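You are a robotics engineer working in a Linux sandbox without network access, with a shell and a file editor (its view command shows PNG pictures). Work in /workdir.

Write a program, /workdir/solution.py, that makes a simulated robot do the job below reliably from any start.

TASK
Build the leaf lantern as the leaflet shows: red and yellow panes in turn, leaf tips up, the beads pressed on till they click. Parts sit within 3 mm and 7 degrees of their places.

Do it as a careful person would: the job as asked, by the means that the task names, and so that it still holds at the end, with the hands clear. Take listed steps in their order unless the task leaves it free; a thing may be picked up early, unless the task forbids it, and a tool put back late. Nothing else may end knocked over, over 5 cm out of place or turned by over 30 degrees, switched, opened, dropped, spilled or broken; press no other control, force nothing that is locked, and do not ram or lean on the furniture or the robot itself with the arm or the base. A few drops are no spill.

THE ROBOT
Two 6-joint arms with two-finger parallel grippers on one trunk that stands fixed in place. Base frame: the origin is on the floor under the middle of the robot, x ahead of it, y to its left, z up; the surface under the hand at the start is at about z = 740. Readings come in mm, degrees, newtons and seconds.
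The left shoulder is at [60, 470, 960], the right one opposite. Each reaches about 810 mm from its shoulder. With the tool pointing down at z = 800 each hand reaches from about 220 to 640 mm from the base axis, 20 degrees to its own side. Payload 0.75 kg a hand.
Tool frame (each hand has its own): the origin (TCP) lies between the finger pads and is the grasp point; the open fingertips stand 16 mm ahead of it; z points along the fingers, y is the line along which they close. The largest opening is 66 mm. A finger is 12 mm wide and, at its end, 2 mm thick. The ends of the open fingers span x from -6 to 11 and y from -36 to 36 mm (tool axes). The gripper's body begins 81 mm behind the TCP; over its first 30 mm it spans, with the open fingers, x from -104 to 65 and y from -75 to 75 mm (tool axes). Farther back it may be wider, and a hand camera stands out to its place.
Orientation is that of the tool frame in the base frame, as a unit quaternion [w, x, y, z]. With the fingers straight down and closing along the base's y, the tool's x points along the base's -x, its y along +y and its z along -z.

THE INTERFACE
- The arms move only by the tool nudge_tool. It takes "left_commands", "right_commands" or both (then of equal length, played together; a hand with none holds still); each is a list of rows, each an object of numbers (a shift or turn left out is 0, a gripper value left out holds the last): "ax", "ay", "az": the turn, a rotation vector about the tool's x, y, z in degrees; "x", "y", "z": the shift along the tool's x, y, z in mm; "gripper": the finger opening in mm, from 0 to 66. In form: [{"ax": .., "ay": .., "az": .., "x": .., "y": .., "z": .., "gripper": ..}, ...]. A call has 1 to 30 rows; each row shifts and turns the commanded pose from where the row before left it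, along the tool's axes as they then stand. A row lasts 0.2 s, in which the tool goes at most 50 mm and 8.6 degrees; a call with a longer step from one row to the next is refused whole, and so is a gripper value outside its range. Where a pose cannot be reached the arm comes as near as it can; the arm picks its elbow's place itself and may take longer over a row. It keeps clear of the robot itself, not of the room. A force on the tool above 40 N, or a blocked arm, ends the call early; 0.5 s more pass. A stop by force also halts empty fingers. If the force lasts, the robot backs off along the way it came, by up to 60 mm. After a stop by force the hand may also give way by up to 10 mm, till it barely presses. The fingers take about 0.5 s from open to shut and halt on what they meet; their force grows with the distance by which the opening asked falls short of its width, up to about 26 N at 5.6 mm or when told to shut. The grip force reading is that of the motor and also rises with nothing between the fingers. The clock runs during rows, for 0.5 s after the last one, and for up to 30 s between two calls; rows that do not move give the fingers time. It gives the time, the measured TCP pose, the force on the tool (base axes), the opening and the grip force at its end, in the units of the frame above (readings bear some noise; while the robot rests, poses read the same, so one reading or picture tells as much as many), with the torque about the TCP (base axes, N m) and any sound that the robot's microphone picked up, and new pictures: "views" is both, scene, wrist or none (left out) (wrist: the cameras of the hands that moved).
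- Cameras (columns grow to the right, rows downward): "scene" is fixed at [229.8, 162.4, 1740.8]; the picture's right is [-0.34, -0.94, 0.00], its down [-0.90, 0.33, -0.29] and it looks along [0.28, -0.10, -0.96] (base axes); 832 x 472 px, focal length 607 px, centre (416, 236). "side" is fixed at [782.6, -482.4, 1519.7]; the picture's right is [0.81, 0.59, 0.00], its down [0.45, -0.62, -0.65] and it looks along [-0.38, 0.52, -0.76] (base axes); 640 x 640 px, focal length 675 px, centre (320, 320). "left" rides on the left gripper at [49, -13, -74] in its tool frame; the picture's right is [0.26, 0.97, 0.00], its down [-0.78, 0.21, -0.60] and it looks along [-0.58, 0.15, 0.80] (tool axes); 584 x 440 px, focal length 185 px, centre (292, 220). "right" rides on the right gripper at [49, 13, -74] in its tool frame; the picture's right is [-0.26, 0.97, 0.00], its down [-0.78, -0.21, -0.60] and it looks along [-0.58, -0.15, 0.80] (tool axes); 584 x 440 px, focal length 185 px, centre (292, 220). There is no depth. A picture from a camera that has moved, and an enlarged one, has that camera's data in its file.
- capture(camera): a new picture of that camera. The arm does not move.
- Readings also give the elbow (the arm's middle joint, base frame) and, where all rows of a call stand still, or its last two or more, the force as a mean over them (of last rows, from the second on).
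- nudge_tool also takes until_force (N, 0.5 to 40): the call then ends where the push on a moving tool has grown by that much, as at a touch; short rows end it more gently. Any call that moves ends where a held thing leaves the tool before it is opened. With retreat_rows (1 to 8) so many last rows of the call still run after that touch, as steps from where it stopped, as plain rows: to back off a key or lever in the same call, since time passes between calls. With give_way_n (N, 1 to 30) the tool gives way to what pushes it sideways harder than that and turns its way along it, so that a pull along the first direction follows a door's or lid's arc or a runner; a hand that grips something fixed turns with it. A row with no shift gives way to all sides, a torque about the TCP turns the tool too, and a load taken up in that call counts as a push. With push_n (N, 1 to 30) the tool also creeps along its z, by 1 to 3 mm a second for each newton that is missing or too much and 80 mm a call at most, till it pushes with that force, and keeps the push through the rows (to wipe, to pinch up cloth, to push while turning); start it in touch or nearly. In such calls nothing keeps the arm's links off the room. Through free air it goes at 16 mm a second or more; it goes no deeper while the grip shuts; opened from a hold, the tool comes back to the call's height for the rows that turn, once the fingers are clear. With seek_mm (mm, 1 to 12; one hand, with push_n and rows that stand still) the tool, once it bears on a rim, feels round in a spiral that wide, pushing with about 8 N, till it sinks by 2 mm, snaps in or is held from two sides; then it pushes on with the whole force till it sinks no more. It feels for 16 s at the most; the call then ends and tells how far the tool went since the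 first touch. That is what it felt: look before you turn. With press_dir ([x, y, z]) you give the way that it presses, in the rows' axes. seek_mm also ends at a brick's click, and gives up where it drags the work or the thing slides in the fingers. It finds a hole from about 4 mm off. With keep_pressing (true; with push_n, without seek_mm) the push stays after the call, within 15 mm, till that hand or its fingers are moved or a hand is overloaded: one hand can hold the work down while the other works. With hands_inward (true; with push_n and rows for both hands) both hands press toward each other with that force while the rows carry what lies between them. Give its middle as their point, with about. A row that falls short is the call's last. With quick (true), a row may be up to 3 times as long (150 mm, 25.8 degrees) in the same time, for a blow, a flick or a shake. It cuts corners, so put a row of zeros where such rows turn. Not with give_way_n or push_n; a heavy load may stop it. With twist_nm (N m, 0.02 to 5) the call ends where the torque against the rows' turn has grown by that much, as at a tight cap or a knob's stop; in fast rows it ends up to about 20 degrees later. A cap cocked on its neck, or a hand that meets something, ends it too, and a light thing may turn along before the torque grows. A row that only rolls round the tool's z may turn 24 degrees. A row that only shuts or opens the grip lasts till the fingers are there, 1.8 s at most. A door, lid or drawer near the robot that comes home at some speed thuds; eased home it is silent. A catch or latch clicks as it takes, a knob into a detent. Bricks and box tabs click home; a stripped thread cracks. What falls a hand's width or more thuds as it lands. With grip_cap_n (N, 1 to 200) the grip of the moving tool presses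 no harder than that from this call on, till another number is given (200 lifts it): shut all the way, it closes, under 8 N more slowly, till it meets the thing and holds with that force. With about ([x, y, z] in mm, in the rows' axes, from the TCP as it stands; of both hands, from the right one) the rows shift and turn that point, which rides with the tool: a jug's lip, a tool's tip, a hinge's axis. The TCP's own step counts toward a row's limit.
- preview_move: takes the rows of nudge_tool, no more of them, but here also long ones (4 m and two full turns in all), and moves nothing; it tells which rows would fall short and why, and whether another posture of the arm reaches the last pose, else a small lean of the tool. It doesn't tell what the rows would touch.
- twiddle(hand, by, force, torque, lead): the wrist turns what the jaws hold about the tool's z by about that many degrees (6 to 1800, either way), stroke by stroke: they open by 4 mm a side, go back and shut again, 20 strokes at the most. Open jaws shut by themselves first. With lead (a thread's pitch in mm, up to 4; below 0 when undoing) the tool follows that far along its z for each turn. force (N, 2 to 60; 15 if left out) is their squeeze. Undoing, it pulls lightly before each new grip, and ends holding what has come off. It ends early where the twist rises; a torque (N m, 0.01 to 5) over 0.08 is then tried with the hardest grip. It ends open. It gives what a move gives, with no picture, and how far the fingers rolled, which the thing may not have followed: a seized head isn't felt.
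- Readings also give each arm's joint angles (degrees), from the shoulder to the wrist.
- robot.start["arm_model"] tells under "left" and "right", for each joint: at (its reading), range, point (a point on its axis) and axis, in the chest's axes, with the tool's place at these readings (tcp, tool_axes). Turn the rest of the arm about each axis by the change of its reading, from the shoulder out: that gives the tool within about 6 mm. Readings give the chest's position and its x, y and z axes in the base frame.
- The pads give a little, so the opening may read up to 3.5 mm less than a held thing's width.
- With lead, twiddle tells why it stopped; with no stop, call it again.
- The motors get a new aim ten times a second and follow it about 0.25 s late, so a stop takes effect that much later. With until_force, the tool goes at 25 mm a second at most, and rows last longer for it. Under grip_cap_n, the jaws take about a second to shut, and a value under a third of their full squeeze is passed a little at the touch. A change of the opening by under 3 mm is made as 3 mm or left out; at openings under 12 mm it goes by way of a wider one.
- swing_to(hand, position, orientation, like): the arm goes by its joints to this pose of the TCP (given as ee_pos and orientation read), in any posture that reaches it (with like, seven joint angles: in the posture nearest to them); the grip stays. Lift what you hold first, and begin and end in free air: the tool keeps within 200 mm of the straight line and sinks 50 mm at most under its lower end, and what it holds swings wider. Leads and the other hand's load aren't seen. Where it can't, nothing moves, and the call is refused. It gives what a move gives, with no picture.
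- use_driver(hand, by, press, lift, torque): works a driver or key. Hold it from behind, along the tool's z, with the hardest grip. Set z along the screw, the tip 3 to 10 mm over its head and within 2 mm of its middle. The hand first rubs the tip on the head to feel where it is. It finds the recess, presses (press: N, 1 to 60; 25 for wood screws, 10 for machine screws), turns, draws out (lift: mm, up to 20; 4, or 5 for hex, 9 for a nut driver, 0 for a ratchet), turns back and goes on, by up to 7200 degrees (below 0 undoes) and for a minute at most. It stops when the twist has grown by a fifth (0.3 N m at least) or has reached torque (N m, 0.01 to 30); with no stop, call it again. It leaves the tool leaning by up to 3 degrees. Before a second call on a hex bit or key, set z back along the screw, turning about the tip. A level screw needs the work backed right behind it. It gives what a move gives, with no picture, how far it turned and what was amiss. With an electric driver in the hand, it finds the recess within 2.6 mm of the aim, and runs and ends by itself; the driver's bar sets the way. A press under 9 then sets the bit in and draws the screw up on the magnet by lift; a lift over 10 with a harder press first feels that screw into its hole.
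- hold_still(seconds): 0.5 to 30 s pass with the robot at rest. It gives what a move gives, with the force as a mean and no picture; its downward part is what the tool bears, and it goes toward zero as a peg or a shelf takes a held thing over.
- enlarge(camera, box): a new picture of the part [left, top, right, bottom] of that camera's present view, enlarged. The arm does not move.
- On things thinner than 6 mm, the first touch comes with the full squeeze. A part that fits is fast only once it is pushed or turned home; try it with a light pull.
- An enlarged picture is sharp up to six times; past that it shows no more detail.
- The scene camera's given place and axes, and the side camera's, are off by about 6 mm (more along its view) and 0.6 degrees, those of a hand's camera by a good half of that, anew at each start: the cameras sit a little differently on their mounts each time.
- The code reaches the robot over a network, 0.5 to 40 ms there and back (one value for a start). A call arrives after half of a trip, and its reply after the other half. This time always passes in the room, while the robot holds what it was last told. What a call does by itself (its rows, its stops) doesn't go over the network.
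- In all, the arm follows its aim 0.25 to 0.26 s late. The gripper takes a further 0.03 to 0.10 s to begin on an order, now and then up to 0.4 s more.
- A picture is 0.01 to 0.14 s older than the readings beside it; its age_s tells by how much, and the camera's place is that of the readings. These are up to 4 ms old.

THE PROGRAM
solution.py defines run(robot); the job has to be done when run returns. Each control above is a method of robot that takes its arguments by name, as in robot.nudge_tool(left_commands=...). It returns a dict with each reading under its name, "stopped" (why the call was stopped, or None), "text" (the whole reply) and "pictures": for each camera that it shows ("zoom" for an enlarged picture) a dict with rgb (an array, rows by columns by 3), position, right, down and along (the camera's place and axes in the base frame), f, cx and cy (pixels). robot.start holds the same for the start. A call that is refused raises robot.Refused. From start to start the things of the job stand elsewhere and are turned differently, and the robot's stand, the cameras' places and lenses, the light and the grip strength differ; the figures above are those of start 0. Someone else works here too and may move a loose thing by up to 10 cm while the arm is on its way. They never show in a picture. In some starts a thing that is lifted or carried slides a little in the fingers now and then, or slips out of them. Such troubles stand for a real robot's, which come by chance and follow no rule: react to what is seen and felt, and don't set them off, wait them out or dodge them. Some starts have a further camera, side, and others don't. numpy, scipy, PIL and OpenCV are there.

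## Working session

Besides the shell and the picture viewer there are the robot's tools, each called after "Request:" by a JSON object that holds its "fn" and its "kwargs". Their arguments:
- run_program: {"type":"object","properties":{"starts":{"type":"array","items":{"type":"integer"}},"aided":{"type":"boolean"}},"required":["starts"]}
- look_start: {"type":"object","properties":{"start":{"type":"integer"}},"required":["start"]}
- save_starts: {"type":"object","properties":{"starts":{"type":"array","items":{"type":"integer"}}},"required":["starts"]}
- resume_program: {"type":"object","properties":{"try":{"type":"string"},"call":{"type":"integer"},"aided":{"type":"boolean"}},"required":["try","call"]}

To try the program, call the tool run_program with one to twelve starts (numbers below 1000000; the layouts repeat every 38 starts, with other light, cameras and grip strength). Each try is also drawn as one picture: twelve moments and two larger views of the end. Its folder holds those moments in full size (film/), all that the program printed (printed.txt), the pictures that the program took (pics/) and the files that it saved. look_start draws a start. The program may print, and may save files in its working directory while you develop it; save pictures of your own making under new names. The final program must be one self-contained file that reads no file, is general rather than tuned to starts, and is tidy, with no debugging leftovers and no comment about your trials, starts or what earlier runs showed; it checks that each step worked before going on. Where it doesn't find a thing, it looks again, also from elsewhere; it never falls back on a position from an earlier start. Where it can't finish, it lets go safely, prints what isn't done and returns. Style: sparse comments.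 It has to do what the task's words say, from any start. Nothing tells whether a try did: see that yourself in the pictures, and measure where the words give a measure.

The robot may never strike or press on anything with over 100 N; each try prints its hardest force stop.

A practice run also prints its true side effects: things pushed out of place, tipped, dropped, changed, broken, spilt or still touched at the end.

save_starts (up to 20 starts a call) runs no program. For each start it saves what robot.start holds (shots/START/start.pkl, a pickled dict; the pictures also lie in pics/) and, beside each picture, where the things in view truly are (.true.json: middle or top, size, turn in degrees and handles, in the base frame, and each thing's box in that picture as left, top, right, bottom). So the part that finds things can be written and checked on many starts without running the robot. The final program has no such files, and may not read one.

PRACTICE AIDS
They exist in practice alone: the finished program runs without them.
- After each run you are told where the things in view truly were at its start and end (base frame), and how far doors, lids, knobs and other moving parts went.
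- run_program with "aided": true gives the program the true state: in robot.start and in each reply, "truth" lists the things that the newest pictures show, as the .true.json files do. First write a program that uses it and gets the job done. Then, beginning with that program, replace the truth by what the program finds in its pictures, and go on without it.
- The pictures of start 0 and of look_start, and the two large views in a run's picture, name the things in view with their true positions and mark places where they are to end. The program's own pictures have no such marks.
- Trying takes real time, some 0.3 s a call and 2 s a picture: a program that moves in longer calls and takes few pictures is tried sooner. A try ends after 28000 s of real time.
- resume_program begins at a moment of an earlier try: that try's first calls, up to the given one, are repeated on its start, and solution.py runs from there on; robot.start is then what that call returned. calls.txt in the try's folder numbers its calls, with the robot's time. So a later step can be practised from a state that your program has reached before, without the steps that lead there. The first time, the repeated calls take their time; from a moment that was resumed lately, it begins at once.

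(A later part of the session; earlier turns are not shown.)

Request:
{"fn": "run_program", "kwargs": {"starts": [160,161,162,163,164,165,166,167,168,169,170,171], "aided": true}}

```text
start 160: the program ran to its end; ended at 1214 s after 995 calls; force stops 0; side effects: none; picture: runs/036_start160/film.png
truly, at the start (base frame, mm): lantern base middle [532.0, -10.0, 763.0], turned -90.0 degrees; electric tea light middle [388.0, -106.0, 768.0], turned -16.0 degrees; grooved post middle [542.0, 270.0, 809.0], turned -90.0 degrees; grooved post middle [542.0, 215.0, 809.0], turned -90.0 degrees; grooved post middle [542.0, 160.0, 809.0], turned -90.0 degrees; grooved post middle [622.0, 270.0, 809.0], turned -90.0 degrees; grooved post middle [622.0, 215.0, 809.0], turned -90.0 degrees; grooved post middle [622.0, 160.0, 809.0], turned -90.0 degrees; red leaf pane middle [513.0, -155.0, 793.0], turned -90.0 degrees; yellow leaf pane middle [618.0, -155.0, 793.0], turned -90.0 degrees; red leaf pane middle [513.0, -240.0, 793.0], turned -90.0 degrees; yellow leaf pane middle [618.0, -240.0, 793.0], turned -90.0 degrees; red leaf pane middle [513.0, -325.0, 793.0], turned -90.0 degrees; yellow leaf pane middle [618.0, -325.0, 793.0], turned -90.0 degrees; lantern roof middle [397.0, 226.0, 764.0], turned -18.0 degrees; wooden bead middle [589.0, -228.0, 757.0], turned 91.0 degrees
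truly, at the end (base frame, mm): lantern base middle [532.0, -9.0, 763.0], turned -91.0 degrees; electric tea light middle [532.0, -10.0, 791.0], turned -1.0 degrees; grooved post middle [531.0, -71.0, 824.0], turned 29.0 degrees; grooved post middle [479.0, 23.0, 824.0], turned -91.0 degrees; grooved post middle [585.0, -41.0, 824.0], turned 90.0 degrees; grooved post middle [586.0, 21.0, 824.0], turned -91.0 degrees; grooved post middle [477.0, -39.0, 824.0], turned -30.0 degrees; grooved post middle [533.0, 53.0, 824.0], turned -151.0 degrees; red leaf pane middle [504.0, -55.0, 822.0], turned -31.0 degrees; yellow leaf pane middle [559.0, 37.0, 822.0], turned -31.0 degrees; red leaf pane middle [506.0, 38.0, 822.0], turned -151.0 degrees; yellow leaf pane middle [558.0, -56.0, 822.0], turned -151.0 degrees; red leaf pane middle [585.0, -10.0, 822.0], turned -91.0 degrees; yellow leaf pane middle [478.0, -8.0, 822.0], turned -91.0 degrees; lantern roof middle [531.0, -9.0, 883.0], turned 89.0 degrees; wooden bead middle [479.0, 23.0, 882.0], turned 167.0 degrees
The lantern is built.

start 161: the program ran to its end; ended at 1179 s after 1001 calls; force stops 0; side effects: none; picture: runs/036_start161/film.png
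truly, at the start (base frame, mm): lantern base middle [432.0, 40.0, 763.0], turned -90.0 degrees; electric tea light middle [282.0, 116.0, 768.0], turned 119.0 degrees; grooved post middle [442.0, 320.0, 809.0], turned -90.0 degrees; grooved post middle [442.0, 265.0, 809.0], turned -90.0 degrees; grooved post middle [442.0, 210.0, 809.0], turned -90.0 degrees; grooved post middle [522.0, 320.0, 809.0], turned -90.0 degrees; grooved post middle [522.0, 265.0, 809.0], turned -90.0 degrees; grooved post middle [522.0, 210.0, 809.0], turned -90.0 degrees; red leaf pane middle [413.0, -105.0, 793.0], turned -90.0 degrees; yellow leaf pane middle [518.0, -105.0, 793.0], turned -90.0 degrees; red leaf pane middle [413.0, -190.0, 793.0], turned -90.0 degrees; yellow leaf pane middle [518.0, -190.0, 793.0], turned -90.0 degrees; red leaf pane middle [413.0, -275.0, 793.0], turned -90.0 degrees; yellow leaf pane middle [518.0, -275.0, 793.0], turned -90.0 degrees; lantern roof middle [327.0, 260.0, 764.0], turned -90.0 degrees; wooden bead middle [457.0, -169.0, 757.0], turned -44.0 degrees
truly, at the end (base frame, mm): lantern base middle [432.0, 39.0, 763.0], turned -90.0 degrees; electric tea light middle [432.0, 39.0, 791.0], turned 134.0 degrees; grooved post middle [378.0, 8.0, 824.0], turned -150.0 degrees; grooved post middle [378.0, 70.0, 824.0], turned -89.0 degrees; grooved post middle [432.0, -23.0, 824.0], turned -89.0 degrees; grooved post middle [486.0, 9.0, 824.0], turned -151.0 degrees; grooved post middle [431.0, 101.0, 824.0], turned -150.0 degrees; grooved post middle [485.0, 71.0, 824.0], turned -89.0 degrees; red leaf pane middle [459.0, 86.0, 822.0], turned -29.0 degrees; yellow leaf pane middle [404.0, 85.0, 822.0], turned -149.0 degrees; red leaf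 pane middle [378.0, 38.0, 822.0], turned -89.0 degrees; yellow leaf pane middle [406.0, -8.0, 822.0], turned -29.0 degrees; red leaf pane middle [459.0, -7.0, 822.0], turned -149.0 degrees; yellow leaf pane middle [486.0, 40.0, 822.0], turned -89.0 degrees; lantern roof middle [432.0, 39.0, 884.0], turned -89.0 degrees; wooden bead middle [378.0, 70.0, 882.0], turned -14.0 degrees
The lantern is built.

start 162: the program ran to its end; ended at 1214 s after 988 calls; force stops 0; side effects: none; picture: runs/036_start162/film.png
truly, at the start (base frame, mm): lantern base middle [482.0, 140.0, 763.0], turned -90.0 degrees; electric tea light middle [315.0, 89.0, 768.0], turned 75.0 degrees; grooved post middle [492.0, 420.0, 809.0], turned -90.0 degrees; grooved post middle [492.0, 365.0, 809.0], turned -90.0 degrees; grooved post middle [492.0, 310.0, 809.0], turned -90.0 degrees; grooved post middle [572.0, 420.0, 809.0], turned -90.0 degrees; grooved post middle [572.0, 365.0, 809.0], turned -90.0 degrees; grooved post middle [572.0, 310.0, 809.0], turned -90.0 degrees; red leaf pane middle [463.0, -5.0, 793.0], turned -90.0 degrees; yellow leaf pane middle [568.0, -5.0, 793.0], turned -90.0 degrees; red leaf pane middle [463.0, -90.0, 793.0], turned -90.0 degrees; yellow leaf pane middle [568.0, -90.0, 793.0], turned -90.0 degrees; red leaf pane middle [463.0, -175.0, 793.0], turned -90.0 degrees; yellow leaf pane middle [568.0, -175.0, 793.0], turned -90.0 degrees; lantern roof middle [391.0, 358.0, 764.0], turned -90.0 degrees; wooden bead middle [303.0, -21.0, 757.0], turned 45.0 degrees
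truly, at the end (base frame, mm): lantern base middle [482.0, 139.0, 763.0], turned -89.0 degrees; electric tea light middle [482.0, 139.0, 791.0], turned 91.0 degrees; grooved post middle [535.0, 171.0, 824.0], turned -89.0 degrees; grooved post middle [428.0, 170.0, 824.0], turned -89.0 degrees; grooved post middle [429.0, 107.0, 824.0], turned -149.0 degrees; grooved post middle [536.0, 109.0, 824.0], turned -149.0 degrees; grooved post middle [481.0, 201.0, 824.0], turned -150.0 degrees; grooved post middle [483.0, 77.0, 824.0], turned -89.0 degrees; red leaf pane middle [535.0, 140.0, 822.0], turned -89.0 degrees; yellow leaf pane middle [428.0, 139.0, 822.0], turned -89.0 degrees; red leaf pane middle [455.0, 186.0, 822.0], turned 30.0 degrees; yellow leaf pane middle [508.0, 186.0, 822.0], turned -29.0 degrees; red leaf pane middle [456.0, 93.0, 822.0], turned -29.0 degrees; yellow leaf pane middle [509.0, 93.0, 822.0], turned -149.0 degrees; lantern roof middle [482.0, 139.0, 884.0], turned -89.0 degrees; wooden bead middle [483.0, 77.0, 882.0], turned 65.0 degrees
The lantern is built.

start 163: the program ran to its end; ended at 1376 s after 1109 calls; force stops 0; side effects: none; picture: runs/036_start163/film.png
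truly, at the start (base frame, mm): lantern base middle [482.0, 90.0, 763.0], turned -90.0 degrees; electric tea light middle [313.0, 61.0, 768.0], turned -109.0 degrees; grooved post middle [492.0, 370.0, 809.0], turned -90.0 degrees; grooved post middle [492.0, 315.0, 809.0], turned -90.0 degrees; grooved post middle [492.0, 260.0, 809.0], turned -90.0 degrees; grooved post middle [572.0, 370.0, 809.0], turned -90.0 degrees; grooved post middle [572.0, 315.0, 809.0], turned -90.0 degrees; grooved post middle [572.0, 260.0, 809.0], turned -90.0 degrees; red leaf pane middle [463.0, -55.0, 793.0], turned -90.0 degrees; yellow leaf pane middle [568.0, -55.0, 793.0], turned -90.0 degrees; red leaf pane middle [463.0, -140.0, 793.0], turned -90.0 degrees; yellow leaf pane middle [568.0, -140.0, 793.0], turned -90.0 degrees; red leaf pane middle [463.0, -225.0, 793.0], turned -90.0 degrees; yellow leaf pane middle [568.0, -225.0, 793.0], turned -90.0 degrees; lantern roof middle [337.0, 263.0, 764.0], turned 177.0 degrees; wooden bead middle [259.0, -150.0, 748.0], turned -15.0 degrees
truly, at the end (base frame, mm): lantern base middle [482.0, 90.0, 763.0], turned -90.0 degrees; electric tea light middle [482.0, 90.0, 791.0], turned -94.0 degrees; grooved post middle [481.0, 152.0, 824.0], turned -150.0 degrees; grooved post middle [428.0, 58.0, 824.0], turned -149.0 degrees; grooved post middle [428.0, 120.0, 824.0], turned -90.0 degrees; grooved post middle [536.0, 59.0, 824.0], turned -149.0 degrees; grooved post middle [535.0, 121.0, 824.0], turned -90.0 degrees; grooved post middle [482.0, 28.0, 824.0], turned -90.0 degrees; red leaf pane middle [535.0, 90.0, 822.0], turned -90.0 degrees; yellow leaf pane middle [428.0, 89.0, 822.0], turned -90.0 degrees; red leaf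 pane middle [455.0, 43.0, 822.0], turned -29.0 degrees; yellow leaf pane middle [508.0, 136.0, 822.0], turned -29.0 degrees; red leaf pane middle [454.0, 135.0, 822.0], turned -150.0 degrees; yellow leaf pane middle [509.0, 43.0, 822.0], turned -149.0 degrees; lantern roof middle [482.0, 90.0, 883.0], turned 151.0 degrees; wooden bead middle [428.0, 120.0, 882.0], turned -44.0 degrees
The lantern is built.

start 164: the program ran to its end; ended at 1502 s after 1189 calls; force stops 0; side effects: none; picture: runs/036_start164/film.png
truly, at the start (base frame, mm): lantern base middle [432.0, 40.0, 763.0], turned -90.0 degrees; electric tea light middle [290.0, 133.0, 768.0], turned 29.0 degrees; grooved post middle [442.0, 320.0, 809.0], turned -90.0 degrees; grooved post middle [442.0, 265.0, 809.0], turned -90.0 degrees; grooved post middle [442.0, 210.0, 809.0], turned -90.0 degrees; grooved post middle [522.0, 320.0, 809.0], turned -90.0 degrees; grooved post middle [522.0, 265.0, 809.0], turned -90.0 degrees; grooved post middle [522.0, 210.0, 809.0], turned -90.0 degrees; red leaf pane middle [413.0, -105.0, 793.0], turned -90.0 degrees; yellow leaf pane middle [518.0, -105.0, 793.0], turned -90.0 degrees; red leaf pane middle [413.0, -190.0, 793.0], turned -90.0 degrees; yellow leaf pane middle [518.0, -190.0, 793.0], turned -90.0 degrees; red leaf pane middle [413.0, -275.0, 793.0], turned -90.0 degrees; yellow leaf pane middle [518.0, -275.0, 793.0], turned -90.0 degrees; lantern roof middle [292.0, 280.0, 764.0], turned 47.0 degrees; wooden bead middle [548.0, -230.0, 757.0], turned -147.0 degrees
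truly, at the end (base frame, mm): lantern base middle [432.0, 40.0, 763.0], turned -90.0 degrees; electric tea light middle [432.0, 41.0, 791.0], turned 44.0 degrees; grooved post middle [378.0, 10.0, 824.0], turned -151.0 degrees; grooved post middle [378.0, 72.0, 824.0], turned -91.0 degrees; grooved post middle [432.0, -22.0, 824.0], turned -91.0 degrees; grooved post middle [485.0, 9.0, 824.0], turned -150.0 degrees; grooved post middle [433.0, 102.0, 824.0], turned -150.0 degrees; grooved post middle [486.0, 71.0, 824.0], turned -91.0 degrees; red leaf pane middle [378.0, 41.0, 822.0], turned -91.0 degrees; yellow leaf pane middle [406.0, 87.0, 822.0], turned -151.0 degrees; red leaf pane middle [460.0, 86.0, 822.0], turned 149.0 degrees; yellow leaf pane middle [405.0, -6.0, 822.0], turned -31.0 degrees; red leaf pane middle [459.0, -6.0, 822.0], turned -150.0 degrees; yellow leaf pane middle [486.0, 40.0, 822.0], turned -91.0 degrees; lantern roof middle [432.0, 40.0, 884.0], turned -30.0 degrees; wooden bead middle [432.0, -22.0, 882.0], turned -117.0 degrees
The lantern is built.

start 165: the program ran to its end; ended at 1176 s after 911 calls; force stops 0; side effects: none; picture: runs/036_start165/film.png
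truly, at the start (base frame, mm): lantern base middle [432.0, -10.0, 763.0], turned -90.0 degrees; electric tea light middle [302.0, -106.0, 768.0], turned -17.0 degrees; grooved post middle [442.0, 270.0, 809.0], turned -90.0 degrees; grooved post middle [442.0, 215.0, 809.0], turned -90.0 degrees; grooved post middle [442.0, 160.0, 809.0], turned -90.0 degrees; grooved post middle [522.0, 270.0, 809.0], turned -90.0 degrees; grooved post middle [522.0, 215.0, 809.0], turned -90.0 degrees; grooved post middle [522.0, 160.0, 809.0], turned -90.0 degrees; red leaf pane middle [413.0, -155.0, 793.0], turned -90.0 degrees; yellow leaf pane middle [518.0, -155.0, 793.0], turned -90.0 degrees; red leaf pane middle [413.0, -240.0, 793.0], turned -90.0 degrees; yellow leaf pane middle [518.0, -240.0, 793.0], turned -90.0 degrees; red leaf pane middle [413.0, -325.0, 793.0], turned -90.0 degrees; yellow leaf pane middle [518.0, -325.0, 793.0], turned -90.0 degrees; lantern roof middle [284.0, 185.0, 764.0], turned -121.0 degrees; wooden bead middle [548.0, -314.0, 757.0], turned -11.0 degrees
truly, at the end (base frame, mm): lantern base middle [431.0, -10.0, 763.0], turned -90.0 degrees; electric tea light middle [431.0, -9.0, 791.0], turned -130.0 degrees; grooved post middle [378.0, 21.0, 824.0], turned -90.0 degrees; grooved post middle [485.0, -40.0, 824.0], turned -150.0 degrees; grooved post middle [485.0, 21.0, 824.0], turned -90.0 degrees; grooved post middle [431.0, 53.0, 824.0], turned -150.0 degrees; grooved post middle [432.0, -72.0, 824.0], turned -90.0 degrees; grooved post middle [378.0, -41.0, 824.0], turned -150.0 degrees; red leaf pane middle [404.0, 37.0, 822.0], turned -150.0 degrees; yellow leaf pane middle [459.0, 37.0, 822.0], turned -30.0 degrees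; red leaf pane middle [405.0, -56.0, 822.0], turned 150.0 degrees; yellow leaf pane middle [459.0, -56.0, 822.0], turned -150.0 degrees; red leaf pane middle [485.0, -10.0, 822.0], turned 90.0 degrees; yellow leaf pane middle [378.0, -10.0, 822.0], turned -90.0 degrees; lantern roof middle [432.0, -10.0, 884.0], turned -29.0 degrees; wooden bead middle [485.0, -40.0, 882.0], turned 25.0 degrees
The lantern is built.

start 166: the program ran to its end; ended at 1564 s after 1241 calls; force stops 0; side effects: none; picture: runs/036_start166/film.png
truly, at the start (base frame, mm): lantern base middle [532.0, 40.0, 763.0], turned -90.0 degrees; electric tea light middle [386.0, -16.0, 768.0], turned 79.0 degrees; grooved post middle [542.0, 320.0, 809.0], turned -90.0 degrees; grooved post middle [542.0, 265.0, 809.0], turned -90.0 degrees; grooved post middle [542.0, 210.0, 809.0], turned -90.0 degrees; grooved post middle [622.0, 320.0, 809.0], turned -90.0 degrees; grooved post middle [622.0, 265.0, 809.0], turned -90.0 degrees; grooved post middle [622.0, 210.0, 809.0], turned -90.0 degrees; red leaf pane middle [513.0, -105.0, 793.0], turned -90.0 degrees; yellow leaf pane middle [618.0, -105.0, 793.0], turned -90.0 degrees; red leaf pane middle [513.0, -190.0, 793.0], turned -90.0 degrees; yellow leaf pane middle [618.0, -190.0, 793.0], turned -90.0 degrees; red leaf pane middle [513.0, -275.0, 793.0], turned -90.0 degrees; yellow leaf pane middle [618.0, -275.0, 793.0], turned -90.0 degrees; lantern roof middle [402.0, 268.0, 764.0], turned 35.0 degrees; wooden bead middle [375.0, -282.0, 757.0], turned -17.0 degrees
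truly, at the end (base frame, mm): lantern base middle [532.0, 40.0, 763.0], turned -90.0 degrees; electric tea light middle [531.0, 40.0, 791.0], turned 94.0 degrees; grooved post middle [585.0, 9.0, 824.0], turned -29.0 degrees; grooved post middle [478.0, 9.0, 824.0], turned -150.0 degrees; grooved post middle [532.0, 102.0, 824.0], turned -151.0 degrees; grooved post middle [586.0, 70.0, 824.0], turned -90.0 degrees; grooved post middle [532.0, -22.0, 824.0], turned -90.0 degrees; grooved post middle [478.0, 71.0, 824.0], turned -89.0 degrees; red leaf pane middle [559.0, 86.0, 822.0], turned -30.0 degrees; yellow leaf pane middle [505.0, -7.0, 822.0], turned -30.0 degrees; red leaf pane middle [478.0, 39.0, 822.0], turned -90.0 degrees; yellow leaf pane middle [505.0, 86.0, 822.0], turned -150.0 degrees; red leaf pane middle [558.0, -7.0, 822.0], turned -150.0 degrees; yellow leaf pane middle [586.0, 39.0, 822.0], turned -90.0 degrees; lantern roof middle [532.0, 39.0, 883.0], turned 150.0 degrees; wooden bead middle [585.0, 9.0, 882.0], turned -165.0 degrees
The lantern is built.

start 167: the program ran to its end; ended at 1575 s after 1182 calls; force stops 0; side effects: none; picture: runs/036_start167/film.png
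truly, at the start (base frame, mm): lantern base middle [482.0, 190.0, 763.0], turned -90.0 degrees; electric tea light middle [334.0, 115.0, 768.0], turned 98.0 degrees; grooved post middle [492.0, 470.0, 809.0], turned -90.0 degrees; grooved post middle [492.0, 415.0, 809.0], turned -90.0 degrees; grooved post middle [492.0, 360.0, 809.0], turned -90.0 degrees; grooved post middle [572.0, 470.0, 809.0], turned -90.0 degrees; grooved post middle [572.0, 415.0, 809.0], turned -90.0 degrees; grooved post middle [572.0, 360.0, 809.0], turned -90.0 degrees; red leaf pane middle [463.0, 45.0, 793.0], turned -90.0 degrees; yellow leaf pane middle [568.0, 45.0, 793.0], turned -90.0 degrees; red leaf pane middle [463.0, -40.0, 793.0], turned -90.0 degrees; yellow leaf pane middle [568.0, -40.0, 793.0], turned -90.0 degrees; red leaf pane middle [463.0, -125.0, 793.0], turned -90.0 degrees; yellow leaf pane middle [568.0, -125.0, 793.0], turned -90.0 degrees; lantern roof middle [377.0, 410.0, 764.0], turned -90.0 degrees; wooden bead middle [430.0, -130.0, 757.0], turned 82.0 degrees
truly, at the end (base frame, mm): lantern base middle [481.0, 190.0, 763.0], turned -90.0 degrees; electric tea light middle [481.0, 190.0, 791.0], turned 112.0 degrees; grooved post middle [427.0, 159.0, 824.0], turned 90.0 degrees; grooved post middle [535.0, 221.0, 824.0], turned -90.0 degrees; grooved post middle [481.0, 128.0, 824.0], turned -91.0 degrees; grooved post middle [535.0, 159.0, 824.0], turned -150.0 degrees; grooved post middle [428.0, 221.0, 824.0], turned -91.0 degrees; grooved post middle [481.0, 252.0, 824.0], turned -150.0 degrees; red leaf pane middle [508.0, 236.0, 822.0], turned -30.0 degrees; yellow leaf pane middle [535.0, 190.0, 822.0], turned -90.0 degrees; red leaf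 pane middle [508.0, 143.0, 822.0], turned 30.0 degrees; yellow leaf pane middle [454.0, 144.0, 822.0], turned -30.0 degrees; red leaf pane middle [427.0, 190.0, 822.0], turned -91.0 degrees; yellow leaf pane middle [454.0, 237.0, 822.0], turned 30.0 degrees; lantern roof middle [481.0, 190.0, 884.0], turned -90.0 degrees; wooden bead middle [427.0, 159.0, 882.0], turned -163.0 degrees
The lantern is built.

start 168: the program ran to its end; ended at 1270 s after 1024 calls; force stops 0; side effects: none; picture: runs/036_start168/film.png
truly, at the start (base frame, mm): lantern base middle [532.0, 40.0, 763.0], turned -90.0 degrees; electric tea light middle [547.0, 163.0, 768.0], turned -98.0 degrees; grooved post middle [542.0, 320.0, 809.0], turned -90.0 degrees; grooved post middle [542.0, 265.0, 809.0], turned -90.0 degrees; grooved post middle [542.0, 210.0, 809.0], turned -90.0 degrees; grooved post middle [622.0, 320.0, 809.0], turned -90.0 degrees; grooved post middle [622.0, 265.0, 809.0], turned -90.0 degrees; grooved post middle [622.0, 210.0, 809.0], turned -90.0 degrees; red leaf pane middle [513.0, -105.0, 793.0], turned -90.0 degrees; yellow leaf pane middle [618.0, -105.0, 793.0], turned -90.0 degrees; red leaf pane middle [513.0, -190.0, 793.0], turned -90.0 degrees; yellow leaf pane middle [618.0, -190.0, 793.0], turned -90.0 degrees; red leaf pane middle [513.0, -275.0, 793.0], turned -90.0 degrees; yellow leaf pane middle [618.0, -275.0, 793.0], turned -90.0 degrees; lantern roof middle [427.0, 260.0, 764.0], turned -90.0 degrees; wooden bead middle [349.0, -144.0, 757.0], turned 58.0 degrees
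truly, at the end (base frame, mm): lantern base middle [532.0, 40.0, 763.0], turned -91.0 degrees; electric tea light middle [531.0, 41.0, 791.0], turned 141.0 degrees; grooved post middle [585.0, 9.0, 824.0], turned -31.0 degrees; grooved post middle [478.0, 10.0, 824.0], turned -152.0 degrees; grooved post middle [533.0, 102.0, 824.0], turned -151.0 degrees; grooved post middle [586.0, 71.0, 824.0], turned -90.0 degrees; grooved post middle [531.0, -22.0, 824.0], turned -91.0 degrees; grooved post middle [479.0, 72.0, 824.0], turned -91.0 degrees; red leaf pane middle [559.0, 87.0, 822.0], turned -31.0 degrees; yellow leaf pane middle [504.0, -6.0, 822.0], turned -30.0 degrees; red leaf pane middle [479.0, 41.0, 822.0], turned -91.0 degrees; yellow leaf pane middle [506.0, 87.0, 822.0], turned -151.0 degrees; red leaf pane middle [558.0, -7.0, 822.0], turned -150.0 degrees; yellow leaf pane middle [586.0, 40.0, 822.0], turned -91.0 degrees; lantern roof middle [532.0, 40.0, 884.0], turned 30.0 degrees; wooden bead middle [586.0, 71.0, 882.0], turned 49.0 degrees
The lantern is built.

start 169: the program ran to its end; ended at 1286 s after 1042 calls; force stops 0; side effects: none; picture: runs/036_start169/film.png
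truly, at the start (base frame, mm): lantern base middle [482.0, 90.0, 763.0], turned -90.0 degrees; electric tea light middle [316.0, 47.0, 768.0], turned -154.0 degrees; grooved post middle [492.0, 370.0, 809.0], turned -90.0 degrees; grooved post middle [492.0, 315.0, 809.0], turned -90.0 degrees; grooved post middle [492.0, 260.0, 809.0], turned -90.0 degrees; grooved post middle [572.0, 370.0, 809.0], turned -90.0 degrees; grooved post middle [572.0, 315.0, 809.0], turned -90.0 degrees; grooved post middle [572.0, 260.0, 809.0], turned -90.0 degrees; red leaf pane middle [463.0, -55.0, 793.0], turned -90.0 degrees; yellow leaf pane middle [568.0, -55.0, 793.0], turned -90.0 degrees; red leaf pane middle [463.0, -140.0, 793.0], turned -90.0 degrees; yellow leaf pane middle [568.0, -140.0, 793.0], turned -90.0 degrees; red leaf pane middle [463.0, -225.0, 793.0], turned -90.0 degrees; yellow leaf pane middle [568.0, -225.0, 793.0], turned -90.0 degrees; lantern roof middle [356.0, 304.0, 764.0], turned -149.0 degrees; wooden bead middle [604.0, -226.0, 757.0], turned 164.0 degrees
truly, at the end (base frame, mm): lantern base middle [481.0, 91.0, 763.0], turned -90.0 degrees; electric tea light middle [481.0, 92.0, 791.0], turned -139.0 degrees; grooved post middle [481.0, 153.0, 824.0], turned -150.0 degrees; grooved post middle [427.0, 60.0, 824.0], turned -149.0 degrees; grooved post middle [428.0, 122.0, 824.0], turned -90.0 degrees; grooved post middle [535.0, 60.0, 824.0], turned -149.0 degrees; grooved post middle [535.0, 122.0, 824.0], turned -90.0 degrees; grooved post middle [481.0, 29.0, 824.0], turned -90.0 degrees; red leaf pane middle [508.0, 138.0, 822.0], turned 150.0 degrees; yellow leaf pane middle [454.0, 138.0, 822.0], turned -150.0 degrees; red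 leaf pane middle [427.0, 91.0, 822.0], turned -90.0 degrees; yellow leaf pane middle [455.0, 45.0, 822.0], turned -30.0 degrees; red leaf pane middle [508.0, 45.0, 822.0], turned -150.0 degrees; yellow leaf pane middle [535.0, 91.0, 822.0], turned -90.0 degrees; lantern roof middle [481.0, 91.0, 883.0], turned -90.0 degrees; wooden bead middle [427.0, 60.0, 882.0], turned -124.0 degrees
The lantern is built.

start 170: the program ran to its end; ended at 1255 s after 968 calls; force stops 0; side effects: none; picture: runs/036_start170/film.png
truly, at the start (base frame, mm): lantern base middle [482.0, 40.0, 763.0], turned -90.0 degrees; electric tea light middle [326.0, 3.0, 768.0], turned -76.0 degrees; grooved post middle [492.0, 320.0, 809.0], turned -90.0 degrees; grooved post middle [492.0, 265.0, 809.0], turned -90.0 degrees; grooved post middle [492.0, 210.0, 809.0], turned -90.0 degrees; grooved post middle [572.0, 320.0, 809.0], turned -90.0 degrees; grooved post middle [572.0, 265.0, 809.0], turned -90.0 degrees; grooved post middle [572.0, 210.0, 809.0], turned -90.0 degrees; red leaf pane middle [463.0, -105.0, 793.0], turned -90.0 degrees; yellow leaf pane middle [568.0, -105.0, 793.0], turned -90.0 degrees; red leaf pane middle [463.0, -190.0, 793.0], turned -90.0 degrees; yellow leaf pane middle [568.0, -190.0, 793.0], turned -90.0 degrees; red leaf pane middle [463.0, -275.0, 793.0], turned -90.0 degrees; yellow leaf pane middle [568.0, -275.0, 793.0], turned -90.0 degrees; lantern roof middle [367.0, 291.0, 764.0], turned 83.0 degrees; wooden bead middle [513.0, -158.0, 757.0], turned -166.0 degrees
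truly, at the end (base frame, mm): lantern base middle [482.0, 41.0, 763.0], turned -90.0 degrees; electric tea light middle [482.0, 41.0, 791.0], turned -60.0 degrees; grooved post middle [536.0, 10.0, 824.0], turned -30.0 degrees; grooved post middle [481.0, 103.0, 824.0], turned -149.0 degrees; grooved post middle [535.0, 72.0, 824.0], turned -90.0 degrees; grooved post middle [482.0, -21.0, 824.0], turned -89.0 degrees; grooved post middle [428.0, 9.0, 824.0], turned -150.0 degrees; grooved post middle [428.0, 71.0, 824.0], turned -90.0 degrees; red leaf pane middle [508.0, 88.0, 822.0], turned -29.0 degrees; yellow leaf pane middle [454.0, 87.0, 822.0], turned -150.0 degrees; red leaf pane middle [509.0, -6.0, 822.0], turned -150.0 degrees; yellow leaf pane middle [455.0, -6.0, 822.0], turned -29.0 degrees; red leaf pane middle [428.0, 40.0, 822.0], turned 91.0 degrees; yellow leaf pane middle [535.0, 42.0, 822.0], turned -89.0 degrees; lantern roof middle [482.0, 41.0, 884.0], turned 151.0 degrees; wooden bead middle [482.0, -21.0, 882.0], turned -156.0 degrees
The lantern is built.

start 171: the program ran to its end; ended at 1360 s after 1146 calls; force stops 0; side effects: lantern bead0 is still touched; picture: runs/036_start171/film.png
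truly, at the start (base frame, mm): lantern base middle [482.0, 90.0, 763.0], turned -90.0 degrees; electric tea light middle [354.0, 34.0, 768.0], turned 106.0 degrees; grooved post middle [492.0, 370.0, 809.0], turned -90.0 degrees; grooved post middle [492.0, 315.0, 809.0], turned -90.0 degrees; grooved post middle [492.0, 260.0, 809.0], turned -90.0 degrees; grooved post middle [572.0, 370.0, 809.0], turned -90.0 degrees; grooved post middle [572.0, 315.0, 809.0], turned -90.0 degrees; grooved post middle [572.0, 260.0, 809.0], turned -90.0 degrees; red leaf pane middle [463.0, -55.0, 793.0], turned -90.0 degrees; yellow leaf pane middle [568.0, -55.0, 793.0], turned -90.0 degrees; red leaf pane middle [463.0, -140.0, 793.0], turned -90.0 degrees; yellow leaf pane middle [568.0, -140.0, 793.0], turned -90.0 degrees; red leaf pane middle [463.0, -225.0, 793.0], turned -90.0 degrees; yellow leaf pane middle [568.0, -225.0, 793.0], turned -90.0 degrees; lantern roof middle [341.0, 289.0, 764.0], turned -143.0 degrees; wooden bead middle [307.0, -269.0, 757.0], turned 15.0 degrees
truly, at the end (base frame, mm): lantern base middle [480.0, 92.0, 763.0], turned -90.0 degrees; electric tea light middle [480.0, 92.0, 791.0], turned 121.0 degrees; grooved post middle [481.0, 154.0, 824.0], turned -150.0 degrees; grooved post middle [427.0, 60.0, 824.0], turned -150.0 degrees; grooved post middle [427.0, 123.0, 824.0], turned -90.0 degrees; grooved post middle [534.0, 61.0, 824.0], turned -150.0 degrees; grooved post middle [534.0, 123.0, 824.0], turned -90.0 degrees; grooved post middle [481.0, 30.0, 824.0], turned -89.0 degrees; red leaf pane middle [508.0, 138.0, 822.0], turned -30.0 degrees; yellow leaf pane middle [454.0, 139.0, 822.0], turned -150.0 degrees; red leaf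 pane middle [427.0, 92.0, 822.0], turned -90.0 degrees; yellow leaf pane middle [454.0, 45.0, 822.0], turned -30.0 degrees; red leaf pane middle [507.0, 46.0, 822.0], turned -149.0 degrees; yellow leaf pane middle [534.0, 92.0, 822.0], turned -90.0 degrees; lantern roof middle [480.0, 92.0, 884.0], turned -150.0 degrees; wooden bead middle [428.0, 124.0, 896.0], turned -165.0 degrees
Stopped: the right hand has no free way.
While clearing the hands, the right hand has no free way.
While clearing the hands, the right hand has no free way.
Not fitted: 1 x bead.
```

```bash
cd /workdir; ls; wc -l src/*.py; ls runs | tail -30
```

```text
__pycache__
a.txt
b.txt
bl.sh
build.py
dev.py
e1.py
e2.py
e3.py
e4.py
e5.py
ed1.py
ed2.py
ed3.py
ed4.py
ed5.py
exp_drop.py
exp_rec.py
fallen.pkl
lib.py
log.txt
mont.py
pics
plot.py
runs
shots
show.py
sol_dev_keep.py
solution.py
src
src_bak1
src_bak2
src_bak3
src_bak4
src_bak5
src_bak6
src_bak7
src_bak8
src_bak9
start0
sub.py
summ.py
t1.py
t10.py
t11.py
t12.py
t13.py
t14.py
t15.py
t16.py
t17.py
t18.py
t19.py
t2.py
t20.py
t21.py
t22.py
t23.py
t24.py
t25.py
t26.py
t27.py
t28.py
t29.py
t3.py
t30.py
t31.py
t32.py
t33.py
t34.py
t35.py
t36.py
t37.py
t38.py
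t39.py
t4.py
t40.py
t41.py
t42.py
t43.py
t44.py
t45.py
t46.py
t47.py
t48.py
t49.py
t5.py
t6.py
t7.py
t8.py
t9.py
t_fit.py
t_fr.py
t_g2.py
t_g3.py
t_g4.py
t_grid.py
t_hand.py
t_rect.py
    92 src/a_geom.py
   207 src/b_view.py
   476 src/c_arm.py
   226 src/d_shapes.py
   179 src/e_sight.py
   259 src/f_bench.py
   250 src/g_plan.py
    87 src/h_moves.py
   678 src/i_job.py
    15 src/z_main.py
  2469 total
033_start93
033_start94
034_start114
034_start115
034_start116
034_start117
034_start118
034_start119
034_start120
034_start122
035_start152
035_start153
035_start154
035_start155
035_start156
035_start157
035_start158
035_start159
036_start160
036_start161
036_start162
036_start163
036_start164
036_start165
036_start166
036_start167
036_start168
036_start169
036_start170
036_start171
```

```bash
cd /workdir; for d in runs/036_*; do echo == $d; grep -E 'TROUBLE|!!|Stopped|search|SHORT|SLID' $d/log.txt | cut -c1-200 | head -20; done
```

```text
== runs/036_start160
  !! None heard: snap
  !! None heard: snap
  !! None heard: snap
  !! None heard: snap
  !! None heard: snap
  !! None heard: snap
== runs/036_start161
  !! None heard: snap
  !! None heard: snap
  !! None heard: snap
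  !! None heard: snap
  !! None heard: snap
  !! None heard: snap
== runs/036_start162
  !! None heard: snap
  TROUBLE the bead is not where it was
  search bead []
  !! None heard: snap
  !! None heard: snap
  !! None heard: snap
  !! None heard: snap
  !! None heard: snap
== runs/036_start163
  TROUBLE no straight way for the left arm
  !! None heard: snap
  !! None heard: snap
  !! None heard: snap
  !! None heard: snap
  TROUBLE the bead is not where it was
  search bead []
  !! None heard: snap
  !! None heard: snap
== runs/036_start164
  TROUBLE the post slipped out of the fingers
  search post []
  !! stopped in row 6 (left hand): the held thing left the tool; the commanded pose is now the measured one stopped in row 6 (left hand): the held thing left the tool; the commanded pose is now the me
  TROUBLE the roof slipped out of the fingers
  search roof []
  !! stopped in row 11 (left hand): the held thing left the tool; the commanded pose is now the measured one heard: thud | stopped in row 11 (left hand): the held thing left the tool; the commanded po
  TROUBLE the roof slipped out of the fingers
  search roof []
  !! None heard: snap
  !! None heard: snap
  !! None heard: snap
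  !! None heard: snap
  !! None heard: snap
  !! None right hand out of reach, approached as far as the arm can: row 1 (row 1: the arm would meet the robot's body; short by 4.0 mm and 0.0 degrees)
  TROUBLE the right arm was stopped
  !! None right hand out of reach, approached as far as the arm can: row 1 (row 1: the arm would meet the robot's body; short by 6.0 mm and 0.0 degrees)
  TROUBLE the right arm was stopped
  !! None heard: snap
== runs/036_start165
  TROUBLE the tea light is not where it was
  search tea light []
  SHORT [ -4.    -2.56 -20.37  -1.33   1.19   0.43]
  TROUBLE the right arm was stopped
  !! None heard: snap
  !! None heard: snap
  !! None heard: snap
  !! None heard: snap
  !! None heard: snap
  !! None heard: snap
== runs/036_start166
  !! stopped in row 29 (left hand): the held thing left the tool; the commanded pose is now the measured one stopped in row 29 (left hand): the held thing left the tool; the commanded pose is now the 
  TROUBLE the roof slipped out of the fingers
  search roof ['roof']
  search roof ['roof']
  search roof ['roof']
  search roof ['roof']
  search roof []
  !! None heard: snap
  !! None heard: snap
  !! None heard: snap
  !! None heard: snap
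  !! None heard: snap
  !! None heard: snap
== runs/036_start167
  !! stopped in row 6 (left hand): the held thing left the tool; the commanded pose is now the measured one stopped in row 6 (left hand): the held thing left the tool; the commanded pose is now the me
  TROUBLE the post slipped out of the fingers
  search post []
  MAT SLID [  0.01 -20.32  -0.01  -0.    -0.     0.04]
  TROUBLE the pane is not where it was
  search pane []
  TROUBLE the roof has moved
  TROUBLE the bead is not where it was
  search bead []
  TROUBLE the bead is not where it was
  search bead []
  TROUBLE the bead is not where it was
  search bead []
  !! None heard: snap
  TROUBLE the bead is not where it was
  search bead []
  !! None heard: snap
  !! None heard: snap
  !! None heard: snap
  TROUBLE the bead is not where it was
== runs/036_start168
  !! None heard: snap
  !! None heard: snap
  !! None heard: snap
  !! None heard: snap
  !! None heard: snap
  !! None heard: snap
== runs/036_start169
  !! None heard: snap
  !! None heard: snap
  !! None heard: snap
  !! None heard: snap
  SHORT [ 3.13 -0.39 18.04 -0.99 -1.33  0.23]
  TROUBLE the left arm was stopped
  !! None heard: snap
  !! None heard: snap
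== runs/036_start170
  search bead []
  !! None heard: snap
  TROUBLE the bead is not where it was
  search bead []
  !! None heard: snap
  !! None heard: snap
  !! None heard: snap
  !! None heard: snap
  !! None heard: snap
== runs/036_start171
  !! None heard: snap
  !! None heard: snap
  !! None heard: snap
  !! None heard: snap
  !! None heard: snap
  TROUBLE no straight way for the right arm
  TROUBLE the right hand has no free way
  TROUBLE the right hand has no free way
  TROUBLE the right hand has no free way
  TROUBLE the right hand has no free way
  TROUBLE the right hand has no free way
  TROUBLE the right hand has no free way
  TROUBLE the right hand has no free way
  TROUBLE the right hand has no free way
  TROUBLE the right hand has no free way
  TROUBLE the right hand has no free way
  TROUBLE the right hand has no free way
  TROUBLE the right hand has no free way
  TROUBLE the right hand has no free way
  TROUBLE the right hand has no free way
```

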